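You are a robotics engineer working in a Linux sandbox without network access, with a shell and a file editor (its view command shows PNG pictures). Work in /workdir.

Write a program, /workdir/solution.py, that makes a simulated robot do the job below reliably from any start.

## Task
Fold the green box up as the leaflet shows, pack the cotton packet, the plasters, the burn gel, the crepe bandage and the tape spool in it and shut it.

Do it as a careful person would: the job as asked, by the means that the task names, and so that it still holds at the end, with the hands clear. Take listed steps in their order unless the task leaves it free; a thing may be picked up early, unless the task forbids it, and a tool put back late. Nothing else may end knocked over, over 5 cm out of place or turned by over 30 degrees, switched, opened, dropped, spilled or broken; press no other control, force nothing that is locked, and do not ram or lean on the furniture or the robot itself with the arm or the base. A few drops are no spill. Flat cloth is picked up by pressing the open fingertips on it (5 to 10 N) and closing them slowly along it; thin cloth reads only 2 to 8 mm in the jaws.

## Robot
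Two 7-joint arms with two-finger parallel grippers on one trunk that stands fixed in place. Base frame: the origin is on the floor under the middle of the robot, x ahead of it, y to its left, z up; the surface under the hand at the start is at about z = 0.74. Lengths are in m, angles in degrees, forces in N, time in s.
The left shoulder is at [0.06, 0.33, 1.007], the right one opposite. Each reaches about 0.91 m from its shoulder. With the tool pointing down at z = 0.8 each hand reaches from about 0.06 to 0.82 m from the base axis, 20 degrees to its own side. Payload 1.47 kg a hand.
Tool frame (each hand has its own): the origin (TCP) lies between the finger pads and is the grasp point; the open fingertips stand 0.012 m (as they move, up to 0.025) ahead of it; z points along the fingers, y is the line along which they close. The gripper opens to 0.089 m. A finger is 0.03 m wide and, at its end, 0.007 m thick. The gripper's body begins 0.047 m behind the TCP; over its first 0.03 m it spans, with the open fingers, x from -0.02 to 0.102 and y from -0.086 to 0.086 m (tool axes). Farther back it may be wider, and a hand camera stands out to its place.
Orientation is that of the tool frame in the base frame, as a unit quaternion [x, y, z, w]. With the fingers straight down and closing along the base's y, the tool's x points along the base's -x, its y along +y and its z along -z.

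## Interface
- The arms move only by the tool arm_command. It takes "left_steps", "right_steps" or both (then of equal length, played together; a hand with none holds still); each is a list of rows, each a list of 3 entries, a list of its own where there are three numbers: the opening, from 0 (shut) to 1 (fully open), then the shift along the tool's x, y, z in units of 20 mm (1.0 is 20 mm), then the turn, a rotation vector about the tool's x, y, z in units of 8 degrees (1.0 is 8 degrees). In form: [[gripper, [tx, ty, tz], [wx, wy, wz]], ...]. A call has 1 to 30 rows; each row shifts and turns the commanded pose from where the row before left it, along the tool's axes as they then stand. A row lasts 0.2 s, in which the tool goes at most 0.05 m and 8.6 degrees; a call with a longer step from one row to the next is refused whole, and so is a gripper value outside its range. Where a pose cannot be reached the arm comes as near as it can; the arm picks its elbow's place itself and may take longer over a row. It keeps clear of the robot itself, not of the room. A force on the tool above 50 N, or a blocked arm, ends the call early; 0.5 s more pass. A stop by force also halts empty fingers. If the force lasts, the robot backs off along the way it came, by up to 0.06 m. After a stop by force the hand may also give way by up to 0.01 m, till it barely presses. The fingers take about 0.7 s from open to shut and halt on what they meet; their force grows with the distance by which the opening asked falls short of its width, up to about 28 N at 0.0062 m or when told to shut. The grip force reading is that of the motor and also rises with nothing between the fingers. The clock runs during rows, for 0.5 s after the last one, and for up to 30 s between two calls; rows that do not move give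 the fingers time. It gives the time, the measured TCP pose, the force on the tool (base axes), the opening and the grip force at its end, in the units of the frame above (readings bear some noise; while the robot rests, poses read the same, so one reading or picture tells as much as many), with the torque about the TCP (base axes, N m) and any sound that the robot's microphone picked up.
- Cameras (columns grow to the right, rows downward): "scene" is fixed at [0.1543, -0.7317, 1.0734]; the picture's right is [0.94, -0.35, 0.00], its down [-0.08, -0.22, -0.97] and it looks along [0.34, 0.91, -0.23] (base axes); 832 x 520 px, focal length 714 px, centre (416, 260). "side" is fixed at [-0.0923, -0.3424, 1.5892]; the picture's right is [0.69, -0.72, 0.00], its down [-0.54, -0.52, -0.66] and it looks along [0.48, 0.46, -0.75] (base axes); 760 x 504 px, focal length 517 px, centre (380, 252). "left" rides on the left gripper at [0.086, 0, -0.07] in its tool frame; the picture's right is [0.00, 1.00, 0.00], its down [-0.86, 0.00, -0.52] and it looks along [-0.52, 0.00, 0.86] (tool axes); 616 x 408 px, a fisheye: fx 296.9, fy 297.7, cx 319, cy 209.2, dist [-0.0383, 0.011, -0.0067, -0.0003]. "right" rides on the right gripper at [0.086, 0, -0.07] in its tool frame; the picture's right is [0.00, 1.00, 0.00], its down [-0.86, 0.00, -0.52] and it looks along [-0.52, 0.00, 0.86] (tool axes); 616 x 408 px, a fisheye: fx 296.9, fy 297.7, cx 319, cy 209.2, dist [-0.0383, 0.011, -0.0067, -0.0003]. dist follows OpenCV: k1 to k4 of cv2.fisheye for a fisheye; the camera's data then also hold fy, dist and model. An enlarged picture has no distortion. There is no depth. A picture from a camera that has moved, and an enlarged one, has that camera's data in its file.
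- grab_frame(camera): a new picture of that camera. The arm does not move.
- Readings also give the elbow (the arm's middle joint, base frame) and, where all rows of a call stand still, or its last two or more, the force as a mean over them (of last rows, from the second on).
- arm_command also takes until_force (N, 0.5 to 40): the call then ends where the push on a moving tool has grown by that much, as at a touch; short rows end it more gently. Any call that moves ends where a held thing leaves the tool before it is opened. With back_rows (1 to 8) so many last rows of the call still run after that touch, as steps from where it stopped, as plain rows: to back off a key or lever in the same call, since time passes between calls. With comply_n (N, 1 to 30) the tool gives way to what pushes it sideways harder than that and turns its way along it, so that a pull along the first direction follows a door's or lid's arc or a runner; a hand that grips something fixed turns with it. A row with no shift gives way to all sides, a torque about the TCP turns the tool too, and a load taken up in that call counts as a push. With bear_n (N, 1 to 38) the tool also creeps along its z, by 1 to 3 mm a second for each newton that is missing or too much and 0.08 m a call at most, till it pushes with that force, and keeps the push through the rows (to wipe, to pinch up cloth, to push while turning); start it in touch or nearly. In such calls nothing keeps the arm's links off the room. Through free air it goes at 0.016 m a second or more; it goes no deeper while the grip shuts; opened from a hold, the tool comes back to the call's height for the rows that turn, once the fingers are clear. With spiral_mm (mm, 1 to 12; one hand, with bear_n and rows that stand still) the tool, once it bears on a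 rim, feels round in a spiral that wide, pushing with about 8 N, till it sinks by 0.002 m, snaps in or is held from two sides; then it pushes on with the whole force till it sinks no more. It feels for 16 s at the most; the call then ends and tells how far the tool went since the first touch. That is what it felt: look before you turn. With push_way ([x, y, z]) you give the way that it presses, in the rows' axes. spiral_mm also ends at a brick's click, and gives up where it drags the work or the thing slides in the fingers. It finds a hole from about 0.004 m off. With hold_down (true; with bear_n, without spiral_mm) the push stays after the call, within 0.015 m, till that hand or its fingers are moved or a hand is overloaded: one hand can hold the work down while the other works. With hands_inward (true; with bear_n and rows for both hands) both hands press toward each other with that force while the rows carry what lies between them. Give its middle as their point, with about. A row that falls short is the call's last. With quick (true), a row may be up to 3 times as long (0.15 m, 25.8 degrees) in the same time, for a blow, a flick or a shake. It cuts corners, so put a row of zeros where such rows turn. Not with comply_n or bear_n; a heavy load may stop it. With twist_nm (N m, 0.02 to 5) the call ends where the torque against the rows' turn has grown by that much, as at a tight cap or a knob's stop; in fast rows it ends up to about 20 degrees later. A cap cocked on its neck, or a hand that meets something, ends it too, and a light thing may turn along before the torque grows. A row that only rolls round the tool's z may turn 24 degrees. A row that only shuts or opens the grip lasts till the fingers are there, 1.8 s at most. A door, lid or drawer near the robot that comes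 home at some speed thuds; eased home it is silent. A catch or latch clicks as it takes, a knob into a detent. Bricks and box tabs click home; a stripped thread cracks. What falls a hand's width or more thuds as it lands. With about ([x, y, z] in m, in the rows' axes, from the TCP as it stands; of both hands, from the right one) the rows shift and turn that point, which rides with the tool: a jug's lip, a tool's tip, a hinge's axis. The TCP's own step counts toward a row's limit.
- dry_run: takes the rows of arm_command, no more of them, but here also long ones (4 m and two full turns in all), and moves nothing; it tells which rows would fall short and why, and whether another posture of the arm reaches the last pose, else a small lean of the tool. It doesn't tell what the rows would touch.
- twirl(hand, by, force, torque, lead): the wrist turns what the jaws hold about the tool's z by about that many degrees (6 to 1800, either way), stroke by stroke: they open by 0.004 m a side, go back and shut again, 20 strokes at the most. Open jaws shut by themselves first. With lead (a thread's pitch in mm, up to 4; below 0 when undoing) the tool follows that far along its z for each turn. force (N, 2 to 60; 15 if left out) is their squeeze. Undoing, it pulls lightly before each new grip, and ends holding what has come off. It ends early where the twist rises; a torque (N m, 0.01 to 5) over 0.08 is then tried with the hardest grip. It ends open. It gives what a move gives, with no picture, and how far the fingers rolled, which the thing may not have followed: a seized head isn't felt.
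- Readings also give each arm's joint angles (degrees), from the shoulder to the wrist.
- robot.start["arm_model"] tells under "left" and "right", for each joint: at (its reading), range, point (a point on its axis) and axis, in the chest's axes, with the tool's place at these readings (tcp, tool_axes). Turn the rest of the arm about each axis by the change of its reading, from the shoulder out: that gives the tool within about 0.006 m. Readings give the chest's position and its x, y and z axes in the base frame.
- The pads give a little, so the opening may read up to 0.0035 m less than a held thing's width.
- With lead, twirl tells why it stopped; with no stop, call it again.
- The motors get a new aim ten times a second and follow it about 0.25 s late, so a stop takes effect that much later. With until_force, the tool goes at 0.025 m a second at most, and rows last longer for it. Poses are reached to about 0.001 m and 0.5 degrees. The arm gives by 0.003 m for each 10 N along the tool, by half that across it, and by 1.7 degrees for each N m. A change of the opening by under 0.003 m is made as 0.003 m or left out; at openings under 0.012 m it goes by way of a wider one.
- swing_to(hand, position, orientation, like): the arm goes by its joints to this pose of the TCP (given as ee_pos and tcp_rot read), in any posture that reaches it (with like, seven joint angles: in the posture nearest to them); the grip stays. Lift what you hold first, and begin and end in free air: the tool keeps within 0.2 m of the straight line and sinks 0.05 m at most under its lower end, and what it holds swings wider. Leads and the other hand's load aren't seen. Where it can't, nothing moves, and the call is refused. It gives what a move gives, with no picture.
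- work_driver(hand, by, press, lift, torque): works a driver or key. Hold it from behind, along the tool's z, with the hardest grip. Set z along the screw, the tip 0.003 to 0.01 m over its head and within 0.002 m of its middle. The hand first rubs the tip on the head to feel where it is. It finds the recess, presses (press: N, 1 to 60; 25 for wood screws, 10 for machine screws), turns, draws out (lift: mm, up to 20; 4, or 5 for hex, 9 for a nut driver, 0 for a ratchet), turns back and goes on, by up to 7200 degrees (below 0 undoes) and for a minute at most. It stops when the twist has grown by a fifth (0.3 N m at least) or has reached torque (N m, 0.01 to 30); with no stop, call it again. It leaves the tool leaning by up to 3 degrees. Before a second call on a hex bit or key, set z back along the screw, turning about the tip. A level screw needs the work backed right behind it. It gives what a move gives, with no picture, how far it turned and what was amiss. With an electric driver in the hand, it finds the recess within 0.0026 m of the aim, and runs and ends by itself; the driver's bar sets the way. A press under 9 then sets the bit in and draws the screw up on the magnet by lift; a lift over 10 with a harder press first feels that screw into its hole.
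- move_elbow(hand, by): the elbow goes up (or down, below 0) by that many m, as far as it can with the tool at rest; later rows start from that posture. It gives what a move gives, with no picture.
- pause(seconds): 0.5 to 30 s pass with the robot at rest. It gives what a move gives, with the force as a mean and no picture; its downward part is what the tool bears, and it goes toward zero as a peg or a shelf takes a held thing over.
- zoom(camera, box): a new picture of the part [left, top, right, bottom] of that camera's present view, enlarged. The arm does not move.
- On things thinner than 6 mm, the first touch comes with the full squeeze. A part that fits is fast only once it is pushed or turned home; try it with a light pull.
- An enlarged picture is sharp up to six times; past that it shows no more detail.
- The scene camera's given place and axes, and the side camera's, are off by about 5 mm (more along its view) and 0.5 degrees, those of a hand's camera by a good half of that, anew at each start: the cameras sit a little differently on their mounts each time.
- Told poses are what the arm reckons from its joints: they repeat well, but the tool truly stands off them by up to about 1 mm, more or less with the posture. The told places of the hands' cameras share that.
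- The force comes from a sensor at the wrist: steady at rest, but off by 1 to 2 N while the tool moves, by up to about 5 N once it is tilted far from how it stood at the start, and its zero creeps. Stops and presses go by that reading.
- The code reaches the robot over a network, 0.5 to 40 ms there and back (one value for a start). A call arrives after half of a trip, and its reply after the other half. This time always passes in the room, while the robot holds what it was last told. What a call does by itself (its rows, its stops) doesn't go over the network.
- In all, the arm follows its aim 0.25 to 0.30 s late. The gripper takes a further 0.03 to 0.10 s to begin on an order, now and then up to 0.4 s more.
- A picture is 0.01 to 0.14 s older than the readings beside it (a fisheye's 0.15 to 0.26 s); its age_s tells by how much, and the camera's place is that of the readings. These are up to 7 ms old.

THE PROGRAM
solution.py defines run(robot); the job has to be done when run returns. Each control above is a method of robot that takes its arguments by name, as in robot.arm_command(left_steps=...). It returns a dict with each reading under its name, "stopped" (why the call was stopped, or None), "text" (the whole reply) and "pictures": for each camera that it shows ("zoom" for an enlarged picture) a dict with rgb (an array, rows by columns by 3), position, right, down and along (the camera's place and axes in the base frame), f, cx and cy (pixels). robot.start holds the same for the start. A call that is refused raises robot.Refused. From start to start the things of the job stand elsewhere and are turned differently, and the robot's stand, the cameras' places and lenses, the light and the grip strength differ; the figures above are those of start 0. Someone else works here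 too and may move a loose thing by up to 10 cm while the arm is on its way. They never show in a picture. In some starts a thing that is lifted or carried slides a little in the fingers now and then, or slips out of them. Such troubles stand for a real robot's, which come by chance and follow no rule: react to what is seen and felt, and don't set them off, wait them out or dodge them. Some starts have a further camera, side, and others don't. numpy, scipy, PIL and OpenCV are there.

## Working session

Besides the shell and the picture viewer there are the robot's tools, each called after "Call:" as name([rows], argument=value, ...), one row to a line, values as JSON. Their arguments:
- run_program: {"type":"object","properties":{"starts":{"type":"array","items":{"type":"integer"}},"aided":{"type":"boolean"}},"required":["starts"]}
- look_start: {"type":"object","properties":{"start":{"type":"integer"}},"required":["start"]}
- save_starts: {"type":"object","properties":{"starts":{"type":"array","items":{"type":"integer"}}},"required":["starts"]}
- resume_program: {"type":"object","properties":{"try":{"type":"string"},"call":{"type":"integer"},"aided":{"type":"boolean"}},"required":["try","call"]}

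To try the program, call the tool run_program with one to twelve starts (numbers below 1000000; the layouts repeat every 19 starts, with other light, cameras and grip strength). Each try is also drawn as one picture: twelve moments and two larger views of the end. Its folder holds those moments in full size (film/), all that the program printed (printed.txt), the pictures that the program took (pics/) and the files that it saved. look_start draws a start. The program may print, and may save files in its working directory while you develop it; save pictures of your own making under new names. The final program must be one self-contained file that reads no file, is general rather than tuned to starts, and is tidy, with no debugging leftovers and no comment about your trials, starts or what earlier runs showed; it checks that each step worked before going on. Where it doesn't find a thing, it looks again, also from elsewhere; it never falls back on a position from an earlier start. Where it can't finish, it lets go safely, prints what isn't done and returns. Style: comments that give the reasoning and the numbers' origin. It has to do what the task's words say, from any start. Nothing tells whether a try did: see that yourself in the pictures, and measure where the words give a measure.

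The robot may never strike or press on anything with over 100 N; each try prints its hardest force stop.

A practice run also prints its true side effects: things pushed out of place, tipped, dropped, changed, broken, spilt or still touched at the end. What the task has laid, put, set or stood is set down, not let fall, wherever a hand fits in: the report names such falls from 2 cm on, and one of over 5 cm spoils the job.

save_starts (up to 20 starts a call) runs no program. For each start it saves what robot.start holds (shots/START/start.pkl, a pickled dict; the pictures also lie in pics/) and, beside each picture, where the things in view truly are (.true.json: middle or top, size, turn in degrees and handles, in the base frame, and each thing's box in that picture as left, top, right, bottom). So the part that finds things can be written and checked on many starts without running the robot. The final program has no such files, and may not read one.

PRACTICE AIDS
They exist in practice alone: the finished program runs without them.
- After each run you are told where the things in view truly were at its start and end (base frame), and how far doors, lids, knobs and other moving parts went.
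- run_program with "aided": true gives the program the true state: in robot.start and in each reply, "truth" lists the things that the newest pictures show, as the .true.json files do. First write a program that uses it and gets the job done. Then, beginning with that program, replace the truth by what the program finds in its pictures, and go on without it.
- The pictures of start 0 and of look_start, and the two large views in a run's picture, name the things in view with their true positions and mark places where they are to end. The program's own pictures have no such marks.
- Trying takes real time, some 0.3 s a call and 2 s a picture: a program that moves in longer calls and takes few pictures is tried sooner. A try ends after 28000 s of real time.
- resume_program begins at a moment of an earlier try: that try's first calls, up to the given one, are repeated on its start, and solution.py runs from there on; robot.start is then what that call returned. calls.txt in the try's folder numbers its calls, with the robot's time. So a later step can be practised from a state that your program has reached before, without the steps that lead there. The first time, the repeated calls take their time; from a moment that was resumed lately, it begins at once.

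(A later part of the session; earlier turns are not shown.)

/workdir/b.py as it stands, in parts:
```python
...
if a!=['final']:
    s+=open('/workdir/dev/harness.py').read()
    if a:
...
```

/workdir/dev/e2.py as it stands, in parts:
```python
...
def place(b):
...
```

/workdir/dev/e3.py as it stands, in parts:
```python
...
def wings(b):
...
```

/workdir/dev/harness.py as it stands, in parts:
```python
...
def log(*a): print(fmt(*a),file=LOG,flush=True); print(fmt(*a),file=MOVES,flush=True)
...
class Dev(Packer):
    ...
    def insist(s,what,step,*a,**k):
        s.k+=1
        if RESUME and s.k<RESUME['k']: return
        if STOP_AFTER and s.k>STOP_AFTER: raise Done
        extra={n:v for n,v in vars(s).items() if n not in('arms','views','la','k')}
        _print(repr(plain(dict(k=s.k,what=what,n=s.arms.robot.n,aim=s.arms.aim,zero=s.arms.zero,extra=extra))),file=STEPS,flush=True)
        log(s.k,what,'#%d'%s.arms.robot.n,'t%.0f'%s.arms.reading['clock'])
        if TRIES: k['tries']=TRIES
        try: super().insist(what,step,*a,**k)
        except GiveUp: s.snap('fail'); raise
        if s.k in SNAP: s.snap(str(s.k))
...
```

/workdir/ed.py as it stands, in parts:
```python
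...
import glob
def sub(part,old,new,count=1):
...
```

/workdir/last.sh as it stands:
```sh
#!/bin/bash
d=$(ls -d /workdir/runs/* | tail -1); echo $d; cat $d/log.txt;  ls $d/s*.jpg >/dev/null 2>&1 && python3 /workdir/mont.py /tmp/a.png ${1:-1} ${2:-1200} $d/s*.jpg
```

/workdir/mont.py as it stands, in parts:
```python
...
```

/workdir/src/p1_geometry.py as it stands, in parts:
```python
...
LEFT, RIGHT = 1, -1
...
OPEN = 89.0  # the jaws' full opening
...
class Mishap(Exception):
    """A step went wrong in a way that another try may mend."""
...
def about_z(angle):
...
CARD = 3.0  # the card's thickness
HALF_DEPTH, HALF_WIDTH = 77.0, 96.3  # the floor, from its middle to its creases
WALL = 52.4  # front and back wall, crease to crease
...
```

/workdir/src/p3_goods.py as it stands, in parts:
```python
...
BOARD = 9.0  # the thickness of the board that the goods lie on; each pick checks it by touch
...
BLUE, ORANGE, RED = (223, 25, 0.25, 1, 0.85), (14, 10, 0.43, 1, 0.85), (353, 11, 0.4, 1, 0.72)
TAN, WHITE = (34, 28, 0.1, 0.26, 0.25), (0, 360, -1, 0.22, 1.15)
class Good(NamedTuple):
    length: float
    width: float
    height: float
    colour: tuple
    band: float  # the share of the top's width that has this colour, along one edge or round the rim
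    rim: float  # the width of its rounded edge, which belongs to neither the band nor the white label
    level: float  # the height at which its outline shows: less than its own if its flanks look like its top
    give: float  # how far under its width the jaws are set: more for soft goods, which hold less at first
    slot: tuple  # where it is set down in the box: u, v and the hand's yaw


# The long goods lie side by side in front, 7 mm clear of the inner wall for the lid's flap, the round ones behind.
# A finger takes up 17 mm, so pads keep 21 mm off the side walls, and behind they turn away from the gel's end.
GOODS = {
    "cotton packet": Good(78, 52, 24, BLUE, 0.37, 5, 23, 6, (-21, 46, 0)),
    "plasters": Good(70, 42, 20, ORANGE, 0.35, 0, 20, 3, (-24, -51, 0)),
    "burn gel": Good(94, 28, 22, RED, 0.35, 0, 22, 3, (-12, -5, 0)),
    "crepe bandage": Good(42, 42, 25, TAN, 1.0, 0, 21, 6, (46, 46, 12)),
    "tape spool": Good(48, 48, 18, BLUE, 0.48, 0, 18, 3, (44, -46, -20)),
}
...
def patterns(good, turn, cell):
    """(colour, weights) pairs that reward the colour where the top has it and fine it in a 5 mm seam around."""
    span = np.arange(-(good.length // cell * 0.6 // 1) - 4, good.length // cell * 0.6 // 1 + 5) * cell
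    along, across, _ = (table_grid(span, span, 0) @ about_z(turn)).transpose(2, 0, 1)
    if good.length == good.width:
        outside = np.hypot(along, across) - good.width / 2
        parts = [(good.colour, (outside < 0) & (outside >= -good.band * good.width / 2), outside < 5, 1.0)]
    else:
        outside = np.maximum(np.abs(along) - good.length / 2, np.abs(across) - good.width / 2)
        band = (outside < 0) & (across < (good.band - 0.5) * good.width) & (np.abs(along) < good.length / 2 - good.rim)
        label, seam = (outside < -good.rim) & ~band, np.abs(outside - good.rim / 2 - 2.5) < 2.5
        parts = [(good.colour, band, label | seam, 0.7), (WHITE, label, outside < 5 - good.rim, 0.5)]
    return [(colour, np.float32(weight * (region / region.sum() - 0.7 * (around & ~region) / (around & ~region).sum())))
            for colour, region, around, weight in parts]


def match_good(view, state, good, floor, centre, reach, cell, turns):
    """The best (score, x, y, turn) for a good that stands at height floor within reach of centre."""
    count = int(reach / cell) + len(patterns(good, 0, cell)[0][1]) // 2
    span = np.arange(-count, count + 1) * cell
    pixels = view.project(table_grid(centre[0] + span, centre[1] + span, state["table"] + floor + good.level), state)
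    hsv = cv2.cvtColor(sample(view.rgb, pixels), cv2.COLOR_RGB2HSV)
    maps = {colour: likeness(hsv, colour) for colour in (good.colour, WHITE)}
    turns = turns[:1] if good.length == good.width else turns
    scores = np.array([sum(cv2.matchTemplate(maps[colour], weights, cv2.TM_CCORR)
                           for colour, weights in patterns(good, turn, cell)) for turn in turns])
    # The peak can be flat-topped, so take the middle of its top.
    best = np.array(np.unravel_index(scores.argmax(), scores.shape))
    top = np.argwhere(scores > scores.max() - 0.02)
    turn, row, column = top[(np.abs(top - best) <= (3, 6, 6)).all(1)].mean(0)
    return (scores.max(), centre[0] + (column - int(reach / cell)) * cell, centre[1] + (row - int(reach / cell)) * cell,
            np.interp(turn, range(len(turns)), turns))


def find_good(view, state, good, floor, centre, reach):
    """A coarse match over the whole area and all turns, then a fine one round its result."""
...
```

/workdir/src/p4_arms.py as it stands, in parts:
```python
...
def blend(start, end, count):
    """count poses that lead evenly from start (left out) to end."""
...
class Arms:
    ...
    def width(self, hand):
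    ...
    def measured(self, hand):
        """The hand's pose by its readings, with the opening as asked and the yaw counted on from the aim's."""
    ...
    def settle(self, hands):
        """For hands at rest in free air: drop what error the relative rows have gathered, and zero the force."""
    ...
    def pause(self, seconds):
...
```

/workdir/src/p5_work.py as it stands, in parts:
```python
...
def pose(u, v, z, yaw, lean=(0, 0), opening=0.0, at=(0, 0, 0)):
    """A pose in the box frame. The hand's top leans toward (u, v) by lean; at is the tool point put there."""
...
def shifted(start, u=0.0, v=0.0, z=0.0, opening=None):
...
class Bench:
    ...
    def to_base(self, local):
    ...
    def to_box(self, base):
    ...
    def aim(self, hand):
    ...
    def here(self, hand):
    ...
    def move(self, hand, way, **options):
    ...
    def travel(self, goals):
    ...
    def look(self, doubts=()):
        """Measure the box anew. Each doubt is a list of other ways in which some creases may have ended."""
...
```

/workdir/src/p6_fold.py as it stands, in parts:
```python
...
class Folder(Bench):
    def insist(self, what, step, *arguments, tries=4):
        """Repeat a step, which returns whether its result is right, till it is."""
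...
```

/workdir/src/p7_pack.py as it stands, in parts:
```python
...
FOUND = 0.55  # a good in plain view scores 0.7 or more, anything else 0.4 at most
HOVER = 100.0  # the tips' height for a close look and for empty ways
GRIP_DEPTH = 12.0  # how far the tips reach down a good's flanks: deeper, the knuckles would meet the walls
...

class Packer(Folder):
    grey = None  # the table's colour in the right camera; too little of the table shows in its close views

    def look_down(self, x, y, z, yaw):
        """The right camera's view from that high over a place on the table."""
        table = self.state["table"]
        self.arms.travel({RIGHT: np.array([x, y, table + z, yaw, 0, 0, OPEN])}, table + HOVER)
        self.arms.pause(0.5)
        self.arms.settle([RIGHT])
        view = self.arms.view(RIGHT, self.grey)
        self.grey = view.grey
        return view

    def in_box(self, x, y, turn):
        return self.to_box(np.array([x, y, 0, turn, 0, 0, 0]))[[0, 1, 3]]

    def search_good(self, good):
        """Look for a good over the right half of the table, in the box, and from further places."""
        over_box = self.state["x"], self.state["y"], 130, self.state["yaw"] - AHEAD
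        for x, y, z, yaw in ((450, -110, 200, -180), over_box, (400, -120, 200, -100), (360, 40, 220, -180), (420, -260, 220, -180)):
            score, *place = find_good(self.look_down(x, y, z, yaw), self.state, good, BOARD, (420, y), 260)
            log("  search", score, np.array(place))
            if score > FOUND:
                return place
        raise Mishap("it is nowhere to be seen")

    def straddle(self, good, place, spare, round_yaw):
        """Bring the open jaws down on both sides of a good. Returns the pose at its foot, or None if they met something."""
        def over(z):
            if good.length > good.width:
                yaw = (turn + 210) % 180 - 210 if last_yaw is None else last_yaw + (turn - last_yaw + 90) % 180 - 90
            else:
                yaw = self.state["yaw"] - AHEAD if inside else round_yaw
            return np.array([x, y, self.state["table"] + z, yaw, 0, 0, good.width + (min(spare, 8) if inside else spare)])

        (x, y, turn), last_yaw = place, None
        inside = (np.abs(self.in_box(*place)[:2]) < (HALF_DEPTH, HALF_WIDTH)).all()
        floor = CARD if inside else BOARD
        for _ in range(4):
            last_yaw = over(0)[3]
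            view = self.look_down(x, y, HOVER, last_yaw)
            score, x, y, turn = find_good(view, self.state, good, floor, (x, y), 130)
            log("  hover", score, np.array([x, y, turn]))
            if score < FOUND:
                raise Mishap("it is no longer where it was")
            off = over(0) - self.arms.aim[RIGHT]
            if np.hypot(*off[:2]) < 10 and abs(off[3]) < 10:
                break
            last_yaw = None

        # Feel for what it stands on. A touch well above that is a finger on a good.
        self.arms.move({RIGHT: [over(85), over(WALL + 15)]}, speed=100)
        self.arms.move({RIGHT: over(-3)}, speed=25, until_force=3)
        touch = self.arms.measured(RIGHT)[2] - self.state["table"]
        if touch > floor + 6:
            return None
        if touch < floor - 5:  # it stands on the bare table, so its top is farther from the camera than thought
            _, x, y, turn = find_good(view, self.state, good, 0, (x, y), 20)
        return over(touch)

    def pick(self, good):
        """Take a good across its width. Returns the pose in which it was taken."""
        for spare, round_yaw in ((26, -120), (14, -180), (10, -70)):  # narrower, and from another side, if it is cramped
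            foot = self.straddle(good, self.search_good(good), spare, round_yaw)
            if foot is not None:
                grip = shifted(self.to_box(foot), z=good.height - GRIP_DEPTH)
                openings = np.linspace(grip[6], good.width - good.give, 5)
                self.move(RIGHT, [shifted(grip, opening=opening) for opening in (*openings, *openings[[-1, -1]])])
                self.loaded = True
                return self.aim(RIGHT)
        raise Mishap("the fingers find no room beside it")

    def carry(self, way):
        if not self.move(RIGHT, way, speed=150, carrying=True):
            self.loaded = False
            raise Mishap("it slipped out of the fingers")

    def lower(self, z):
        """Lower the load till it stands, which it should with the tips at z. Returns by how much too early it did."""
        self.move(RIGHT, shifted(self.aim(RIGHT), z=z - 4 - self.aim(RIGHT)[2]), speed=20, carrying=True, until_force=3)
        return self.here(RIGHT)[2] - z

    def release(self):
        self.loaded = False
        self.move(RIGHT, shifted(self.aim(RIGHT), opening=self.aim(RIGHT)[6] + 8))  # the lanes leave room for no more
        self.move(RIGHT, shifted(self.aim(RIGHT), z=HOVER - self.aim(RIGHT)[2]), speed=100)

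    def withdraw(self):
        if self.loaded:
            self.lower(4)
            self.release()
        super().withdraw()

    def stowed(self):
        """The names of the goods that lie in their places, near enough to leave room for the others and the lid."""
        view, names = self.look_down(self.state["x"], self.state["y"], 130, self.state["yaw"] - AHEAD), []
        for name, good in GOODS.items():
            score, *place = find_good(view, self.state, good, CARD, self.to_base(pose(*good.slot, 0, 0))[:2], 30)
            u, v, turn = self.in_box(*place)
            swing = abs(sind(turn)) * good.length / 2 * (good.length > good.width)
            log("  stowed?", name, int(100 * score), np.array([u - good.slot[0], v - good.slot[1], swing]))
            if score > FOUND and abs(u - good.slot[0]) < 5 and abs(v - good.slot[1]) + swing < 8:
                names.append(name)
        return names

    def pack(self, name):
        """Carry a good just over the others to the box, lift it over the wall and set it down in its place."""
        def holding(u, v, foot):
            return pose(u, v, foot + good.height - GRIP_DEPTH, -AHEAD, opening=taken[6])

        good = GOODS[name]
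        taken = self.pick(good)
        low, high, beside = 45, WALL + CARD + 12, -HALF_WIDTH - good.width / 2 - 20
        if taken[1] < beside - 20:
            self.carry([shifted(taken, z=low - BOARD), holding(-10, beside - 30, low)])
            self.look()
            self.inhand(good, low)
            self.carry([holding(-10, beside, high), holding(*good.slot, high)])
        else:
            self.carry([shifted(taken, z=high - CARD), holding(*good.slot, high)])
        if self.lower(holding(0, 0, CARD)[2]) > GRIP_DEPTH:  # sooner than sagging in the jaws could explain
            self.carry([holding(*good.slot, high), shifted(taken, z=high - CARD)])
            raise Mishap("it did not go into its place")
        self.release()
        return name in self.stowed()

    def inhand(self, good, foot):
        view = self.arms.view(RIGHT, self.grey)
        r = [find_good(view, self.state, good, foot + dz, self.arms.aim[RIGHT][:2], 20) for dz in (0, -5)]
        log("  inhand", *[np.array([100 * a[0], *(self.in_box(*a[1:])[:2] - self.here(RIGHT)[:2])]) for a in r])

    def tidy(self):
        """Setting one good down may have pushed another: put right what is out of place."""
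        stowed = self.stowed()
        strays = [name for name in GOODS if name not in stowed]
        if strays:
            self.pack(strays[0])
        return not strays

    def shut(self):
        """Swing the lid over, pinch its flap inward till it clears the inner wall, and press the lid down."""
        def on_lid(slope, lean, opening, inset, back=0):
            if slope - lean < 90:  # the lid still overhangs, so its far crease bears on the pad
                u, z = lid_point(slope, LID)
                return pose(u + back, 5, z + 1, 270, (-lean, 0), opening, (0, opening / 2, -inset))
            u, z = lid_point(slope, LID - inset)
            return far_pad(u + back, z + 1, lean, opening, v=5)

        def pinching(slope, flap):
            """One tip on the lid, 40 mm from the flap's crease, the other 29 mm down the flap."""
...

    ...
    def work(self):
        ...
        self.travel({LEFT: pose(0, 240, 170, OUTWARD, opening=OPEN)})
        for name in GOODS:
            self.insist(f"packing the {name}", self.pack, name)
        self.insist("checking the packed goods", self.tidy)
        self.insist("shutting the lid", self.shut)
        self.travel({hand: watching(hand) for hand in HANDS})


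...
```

View /tmp/a.png

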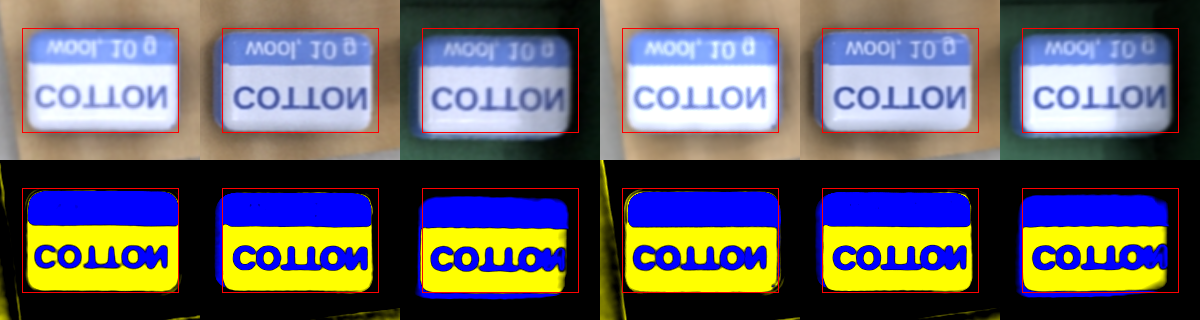

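```bash
cd /workdir; python3 - <<'E'
from ed import *
s=open('src/p3_goods.py').read()
a=s.index('    if good.length == good.width:\n        outside'); b=s.index('def match_good')
s=s[:a]+'''    if good.is_round():
        outside = np.hypot(along, across) - good.width / 2
        parts = [(good.colour, (outside < 0) & (outside >= -good.band * good.width / 2), 1.0)]
    else:
        outside = np.maximum(np.abs(along) - good.length / 2, np.abs(across) - good.width / 2)
        band = (outside < 0) & (across < (good.band - 0.5) * good.width)
        parts = [(good.colour, band, 0.7), (WHITE, (outside < 0) & ~band, 0.5)]
    result = []
    for colour, region, weight in parts:
        seam = (outside < 5) & ~region
        result.append((colour, np.float32(weight * (region / region.sum() - 0.7 * seam / seam.sum()))))
    return result


'''+s[b:]
s=s.replace("    rim: float  # the width of its rounded edge, which belongs to neither the band nor the white label\n","")
s=s.replace('Good(78, 52, 24, BLUE, 0.37, 5, 23, 6,','Good(77, 51, 24, BLUE, 0.35, 20, 5,').replace('0.35, 0, ','0.35, ').replace('1.0, 0, ','1.0, ').replace('0.48, 0, ','0.48, ')
s=s.replace("and the hand's yaw\n","and the hand's yaw\n\n    def is_round(self):\n        return self.length == self.width\n").replace('if good.length == good.width else turns','if good.is_round() else turns')
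open('src/p3_goods.py','w').write(s)

s=open('src/p7_pack.py').read()
a=s.index('class Packer'); b=s.index('    def shut(self)')
s=s[:a]+'''class Packer(Folder):
    grey = None  # the table's colour in the right camera; too little of the table shows in its close views

    def look_down(self, x, y, z, yaw):
        """The right camera's view from that high over a place. In the box there is a quarter less light."""
        table = self.state["table"]
        self.arms.travel({RIGHT: np.array([x, y, table + z, yaw, 0, 0, OPEN])}, table + HOVER)
        self.arms.pause(0.5)
        self.arms.settle([RIGHT])
        if self.grey is None:
            self.grey = self.arms.view(RIGHT).grey
        return self.arms.view(RIGHT, self.grey * (0.75 if self.floor_at(x, y) == CARD else 1))

    def look_into_box(self):
        return self.look_down(*self.to_base(pose(25, 0, 0, 0))[:2], 130, self.state["yaw"])

    def box_place(self, x, y, turn=0):
        return self.to_box(np.array([x, y, 0, turn, 0, 0, 0]))[[0, 1, 3]]

    def floor_at(self, x, y):
        return CARD if (np.abs(self.box_place(x, y)[:2]) < (HALF_DEPTH, HALF_WIDTH)).all() else BOARD

    def search_good(self, good):
        """Look for a good over the right half of the table, in the box, and from further places."""
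        for lookout in ((450, -110, 200, -180), None, (420, -120, 200, -90), (360, 20, 220, -180), (420, -260, 220, -180)):
            view = self.look_down(*lookout) if lookout else self.look_into_box()
            score, *place = find_good(view, self.state, good, BOARD if lookout else CARD, self.arms.aim[RIGHT][:2], 260 if lookout else 110)
            log("  search", int(100 * score), np.array(place))
            if score > FOUND:
                return place
        raise Mishap("it is nowhere to be seen")

    def straddle(self, good, spare, round_yaw):
        """Bring the open jaws down on both sides of a good. Returns the pose at its foot, or None if they met something."""
        def over(z):
            return np.array([x, y, self.state["table"] + z, yaw, 0, 0, good.width + spare])

        x, y, turn = self.search_good(good)
        floor = self.floor_at(x, y)
        if floor == CARD:
            spare, round_yaw = spare / 4 + 3, self.state["yaw"] + good.slot[2] + (round_yaw + 90) / 2
        yaw = round_yaw if good.is_round() else (turn + 150) % 180 - 150
        for _ in range(4):
            view = self.look_down(x, y, HOVER, yaw)
            score, x, y, turn = find_good(view, self.state, good, floor, (x, y), 130)
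            log("  hover", int(100 * score), np.array([x, y, turn]))
            if score < FOUND:
                raise Mishap("it is no longer where it was")
            yaw += 0 if good.is_round() else (turn - yaw + 90) % 180 - 90
            if np.hypot(*(self.arms.aim[RIGHT][:2] - (x, y))) < 10:
                break

        # Feel for what it stands on. A touch well above that is a finger on a good or on a wall.
        self.arms.move({RIGHT: [over(85), over(WALL + 15)]}, speed=100)
        self.arms.move({RIGHT: [over(floor + 8), *blend(over(floor + 8), over(-3), 8)]}, speed=25, until_force=3)
        touch = self.arms.measured(RIGHT)[2] - self.state["table"]
        if touch > floor + 6:
            return None
        if touch < floor - 5:  # it stands on the bare table, so its top is farther from the camera than thought
            _, x, y, _ = find_good(view, self.state, good, 0, (x, y), 20)
        return self.to_box(over(touch))

    def pick(self, good):
        """Take a good across its width. Returns the pose in which it was taken."""
        for spare, round_yaw in ((26, -90), (16, -150), (10, -30)):  # narrower, and from another side, if it is cramped
            foot = self.straddle(good, spare, round_yaw)
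            if foot is not None:
                openings = np.linspace(foot[6], good.width - good.give, 5)[[0, 1, 2, 3, 4, 4, 4]]
                self.move(RIGHT, [shifted(foot, z=good.height - GRIP_DEPTH, opening=opening) for opening in openings])
                self.loaded = True
                return self.aim(RIGHT)
        raise Mishap("the fingers find no room beside it")

    def carry(self, way):
        if not self.move(RIGHT, way, speed=150, carrying=True):
            self.loaded = False
            raise Mishap("it slipped out of the fingers")

    def is_held(self, good):
        """Whether the good's top shows between the pads, where the hand's shadow takes nearly half of the light."""
        x, y, z = self.arms.aim[RIGHT][:3]
        foot = z - self.state["table"] + GRIP_DEPTH - good.height
        score, *place = find_good(self.arms.view(RIGHT, 0.55 * self.grey), self.state, good, foot, (x, y), 16)
        log("  held", int(100 * score), np.array(place[:2]) - (x, y))
        return score > 0.35

    def lower(self, z):
        """Lower the load till it stands, which it should with the tips at z. Returns by how much too early it did."""
        near, beyond = (shifted(self.aim(RIGHT), z=z + above - self.aim(RIGHT)[2]) for above in (8, -4))
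        self.move(RIGHT, [near, *blend(near, beyond, 6)], speed=25, carrying=True, until_force=3)
        return self.here(RIGHT)[2] - z

    def release(self):
        self.loaded = False
        self.move(RIGHT, shifted(self.aim(RIGHT), opening=self.aim(RIGHT)[6] + 8))  # there is room for no more
        self.move(RIGHT, shifted(self.aim(RIGHT), z=HOVER - self.aim(RIGHT)[2]), speed=100)

    def withdraw(self):
        if self.loaded:
            self.lower(4)
            self.release()
        super().withdraw()

    def stowed(self):
        """name: (u, v) of the goods that lie in the box where they leave room for the lid's flap and wings."""
        view, places = self.look_into_box(), {}
        for name, good in GOODS.items():
            score, *place = find_good(view, self.state, good, CARD, (self.state["x"], self.state["y"]), 80)
            u, v, turn = self.box_place(*place)
            half_u, half_v = np.abs(about_z(0 if good.is_round() else turn)[:2, :2]) @ (good.length / 2, good.width / 2)
            if score > .3: log("  stowed?", name, int(100 * score), np.array([u - good.slot[0], v - good.slot[1], turn]))
            if score > FOUND and u - half_u > -64 and u + half_u < 75 and abs(v) + half_v < 88:
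                places[name] = np.array([u, v])
        return places

    def pack(self, name):
        """Carry a good just over the others to the box, lift it over the wall and set it down in its place."""
        def holding(u, v, foot):
            return pose(u, v, foot + good.height - GRIP_DEPTH, good.slot[2], opening=taken[6])

        good = GOODS[name]
        taken = self.pick(good)
        low, high, beside = 45, WALL + CARD + 12, -HALF_WIDTH - good.width / 2 - 30
        if taken[1] < beside - 20:
            self.carry([shifted(taken, z=low - BOARD), holding(0, beside - 20, low)])
            way = [holding(0, beside, high)]
        else:
            self.carry(shifted(taken, z=high - CARD))
            way = []
        self.look()
        if self.is_held(good):
            self.carry([*way, holding(*good.slot[:2], high)])
            if self.lower(holding(0, 0, CARD)[2]) < GRIP_DEPTH:  # sagging in the jaws explains no more than that
                self.release()
                return np.linalg.norm(self.stowed().get(name, np.inf) - np.array(good.slot[:2])) < 8
        self.carry([holding(*self.aim(RIGHT)[:2], high), shifted(taken, z=high - CARD)])
        raise Mishap("it is not held well enough to go into its place")

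    def make_room(self):
        """Open the jaws between the cotton and the plasters, so that they leave 70 mm for the gel and two fingers."""
        between = pose(-22, -5, HOVER, 0)
        self.move(RIGHT, between)
        if self.lower(12) > 0:
            raise Mishap("the lane is blocked")
        self.move(RIGHT, [shifted(self.aim(RIGHT), opening=opening) for opening in (12, 22, 30, 37, 37, 25)])
        self.move(RIGHT, shifted(between, opening=25), speed=100)
        return len(self.stowed()) >= 2

    def tidy(self):
        """Setting one good down may have pushed another: put right what is out of place."""
        strays = sorted(GOODS.keys() - self.stowed().keys())
        if strays:
            self.pack(strays[0])
        return not strays

'''+s[b:]
s=s.replace('''        for name in GOODS:
            self.insist(f"packing''','''        for name in GOODS:
            if name == "burn gel":
                self.insist("making room for the burn gel", self.make_room)
            self.insist(f"packing''')
open('src/p7_pack.py','w').write(s)
E
python3 t/gv.py 074_start3 076_start5 076_start9 081 | grep cott; python3 b.py 081 19 "SNAP=(25,)"
```

```text
cotton box 4 86-89 [1.5 0.2] [0.5 0.4]
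cotton false 4 35-36
cotton far 4 95-98 [-0.1  0.8] [0.4 0.5]
cotton hand 2 74-78 [-0.2  2. ] [0.2 0.1]
cotton hover 4 95-95 [0.5 0.3] [0.9 0.3]
/workdir/runs/081_start8 packing the cotton packet call 354
```

Call:
resume_program(try="081_start8", call=354, aided=true)

```text
start 8: the program ran to its end; ended at 734 s after 141 calls; force stops 0; side effects: none; picture: runs/082_start8/film.png
truly, at the start (base frame, m): green box middle [0.396, 0.154, 0.741], turned -104.0 degrees; cotton packet middle [0.53, -0.088, 0.761], turned -89.0 degrees; green box inside top [0.398, 0.154, 0.743], turned -104.0 degrees; plasters middle [0.437, -0.167, 0.759], turned -103.0 degrees; burn gel middle [0.336, -0.107, 0.76], turned -93.0 degrees; crepe bandage middle [0.518, -0.183, 0.761], turned -97.0 degrees; tape spool middle [0.434, -0.068, 0.758], turned -97.0 degrees; green box left side middle [0.426, 0.274, 0.741], turned to 0.0 degrees (shut 90.0, open 0.0); green box back wall middle [0.497, 0.13, 0.741], turned to -0.0 degrees (shut 90.0, open 0.0); green box left back ear middle [0.525, 0.249, 0.741], turned to 0.0 degrees (shut 90.0, open 0.0); green box front wall middle [0.296, 0.178, 0.741], turned to -0.0 degrees (shut 90.0, open 0.0); green box left front ear middle [0.326, 0.298, 0.741], turned to -0.0 degrees (shut 90.0, open 0.0); green box wall top middle [0.267, 0.185, 0.741], turned to -0.0 degrees (shut 90.0, open 0.0); goods board middle [0.433, -0.118, 0.744], turned -97.0 degrees; green box right side middle [0.367, 0.034, 0.741], turned to 0.0 degrees (shut 90.0, open 0.0); green box right back ear middle [0.467, 0.01, 0.741], turned to 0.0 degrees (shut 90.0, open 0.0)
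truly, at the end (base frame, m): green box middle [0.391, 0.157, 0.741], turned -90.0 degrees; cotton packet middle [0.371, 0.212, 0.755], turned -1.0 degrees; green box inside top [0.393, 0.157, 0.743], turned -90.0 degrees; plasters middle [0.365, 0.1, 0.753], turned 0.0 degrees; burn gel middle [0.377, 0.153, 0.754], turned 0.0 degrees; crepe bandage middle [0.434, 0.203, 0.755], turned 4.0 degrees; tape spool middle [0.435, 0.113, 0.752], turned -27.0 degrees; green box left lid wing middle [0.395, 0.249, 0.774], turned to 89.7 degrees (shut 90.0, open 0.0); goods board middle [0.433, -0.118, 0.744], turned -97.0 degrees; green box right lid wing middle [0.396, 0.064, 0.774], turned to 88.5 degrees (shut 90.0, open 0.0); green box left side middle [0.391, 0.253, 0.768], turned to 90.8 degrees (shut 90.0, open 0.0); green box left back ear middle [0.464, 0.224, 0.768], turned to 89.5 degrees (shut 90.0, open 0.0); green box right side middle [0.392, 0.061, 0.768], turned to 90.5 degrees (shut 90.0, open 0.0); green box right back ear middle [0.465, 0.09, 0.768], turned to 89.5 degrees (shut 90.0, open 0.0); green box lid middle [0.398, 0.157, 0.794], turned to 92.5 degrees (shut 90.0, open 0.0); green box back wall middle [0.469, 0.157, 0.768], turned to 87.6 degrees (shut 90.0, open 0.0)
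truly, parts that move: green box left side turns from 90 (shut) to 0 (open) degrees: 0 at the start, 0 to 90.8 on the way, 90.8 at the end; green box back wall turns from 90 (shut) to 0 (open) degrees: -0 at the start, -0 to 87.6 on the way, 87.6 at the end; green box left back ear turns from 90 (shut) to 0 (open) degrees: 0 at the start, 0 to 89.5 on the way, 89.5 at the end; green box front wall turns from 90 (shut) to 0 (open) degrees: -0 at the start, -0 to 89.8 on the way, 89.5 at the end; green box left front ear turns from 90 (shut) to 0 (open) degrees: -0 at the start, -0 to 89.6 on the way, 89.6 at the end; green box wall top turns from 90 (shut) to 0 (open) degrees: -0 at the start, -0 to 93.3 on the way, 93.3 at the end; green box right side turns from 90 (shut) to 0 (open) degrees: 0 at the start, 0 to 90.5 on the way, 90.5 at the end; green box right back ear turns from 90 (shut) to 0 (open) degrees: 0 at the start, 0 to 89.7 on the way, 89.5 at the end
The box is folded, packed and shut.
```

```bash
cd /workdir; ./last.sh | grep -v "search\|hover\|look"; grep -h "row " runs/082*/moves.txt | cut -c1-60
```

```text
/workdir/runs/082_start8
19 packing the cotton packet #354 t505
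  held 75 [2.7,2]
  stowed? cotton packet 85 [4.3,1.4,-1.4]
  stowed? plasters 33 [8.1,113.8,-179.4]
  stowed? tape spool 37 [-45.7,88.2,-189.6]
20 packing the plasters #376 t536
  held 75 [1.7,0.7]
  stowed? cotton packet 88 [3.3,1.7,-0.5]
  stowed? plasters 96 [0.1,0.1,0.1]
  stowed? tape spool 37 [-45.4,88.3,-189.5]
21 making room for the burn gel #397 t570
  stowed? cotton packet 85 [4,8.6,-1.3]
  stowed? plasters 91 [0.3,-7.1,-0.7]
  stowed? tape spool 38 [-45.1,95,-189.5]
22 packing the burn gel #404 t583
  held 77 [2.3,0.6]
  stowed? cotton packet 86 [3.8,9.1,-0.9]
  stowed? plasters 93 [0.4,-6.8,-0.6]
  stowed? burn gel 100 [-0.2,0.2,0.7]
  stowed? tape spool 37 [-45.6,96.2,-189.3]
23 packing the crepe bandage #425 t617
  held 65 [0.8,1.2]
  stowed? cotton packet 85 [2.5,9.7,-0.8]
  stowed? plasters 93 [-0.6,-6.5,-0.4]
  stowed? burn gel 99 [-0.5,0.8,0.8]
  stowed? crepe bandage 84 [-1,1.1,-189.2]
  stowed? tape spool 37 [-46.8,96.9,-189.2]
24 packing the tape spool #446 t652
  held 55 [3.9,-0.3]
  stowed? cotton packet 85 [4.3,8.5,-1.8]
  stowed? plasters 92 [-0.5,-7.5,-1.1]
  stowed? burn gel 98 [-0.4,-0.4,0.1]
  stowed? crepe bandage 83 [0.5,-0.6,-189.9]
  stowed? tape spool 95 [0.9,0.1,-189.9]
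25 checking the packed goods #467 t687
  stowed? cotton packet 86 [3.8,8.5,-1.8]
  stowed? plasters 96 [-0.5,-7.5,-1.3]
  stowed? burn gel 101 [-0.4,0,0.1]
  stowed? crepe bandage 84 [0.1,-0.4,-189.9]
  stowed? tape spool 94 [0.6,0.4,-189.9]
26 shutting the lid #474 t689
>> The box is folded,packed and shut.
end 495 real 307
(1200, 386)
#363 517.1 R [139.7,-241.3,8.4] F [0.4,-0.2,1] g76.8/0.5 J[3
#371 530.7 R [-19.1,47.3,13.2] F [0.5,-0.2,0.1] g47.7/5.2 J[
#384 551.9 R [49.5,-322.7,8.4] F [0,0,0.2] g67.6/0.1 J[34,12
#392 565.2 R [-24.6,-51.1,9.1] F [0,-0.7,0.3] g41.6/8.0 J[48
#412 598.8 R [-52.2,-262.7,8.3] F [0,-0.4,0.5] g54.0/0.1 J[5
#420 612.7 R [-13,-4.6,11.5] F [0.1,-0.3,0.6] g27.6/8.1 J[60
#433 633.2 R [132.5,-339.5,8.6] F [-0.4,0.1,0.8] g68.0/0.2 J
#441 647.3 R [45.1,46.3,15] F [-0.4,-0.5,0.5] g37.2/3.0 J[58
#454 668.5 R [46.9,-222.1,8.4] F [-0.2,-0.1,0.7] g73.5/0.4 J
#462 681.4 R [44.7,-46.5,5.6] F [0.2,-0.3,0.4] g47.7/18.4 J[
```

```bash
cd /workdir; python3 - <<'E'
from ed import *
sub('p7','''                return np.linalg.norm(self.stowed().get(name, np.inf) - np.array(good.slot[:2])) < 8
''','''                return self.is_packed(name)
''')
sub('p7','''        taken = self.pick(good)
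''','''        if name == self.last_taken and self.is_packed(name):  # it may have slipped right into its place
            return True
        taken, self.last_taken = self.pick(good), name
''')
sub('p7','''    def pack(self, name):''','''    def is_packed(self, name):
        return np.linalg.norm(self.stowed().get(name, np.inf) - np.array(GOODS[name].slot[:2])) < 12

    def pack(self, name):''')
sub('p7','''close views
''','''close views
    last_taken = None
''')
sub('p7','if score > .3: log','if score > .42: log')
sub('dev/harness.py',"if n not in('arms','views','la','k')","if n not in('arms','views','la','k','grey')")
E
python3 b.py
```

```text
(no output)
```

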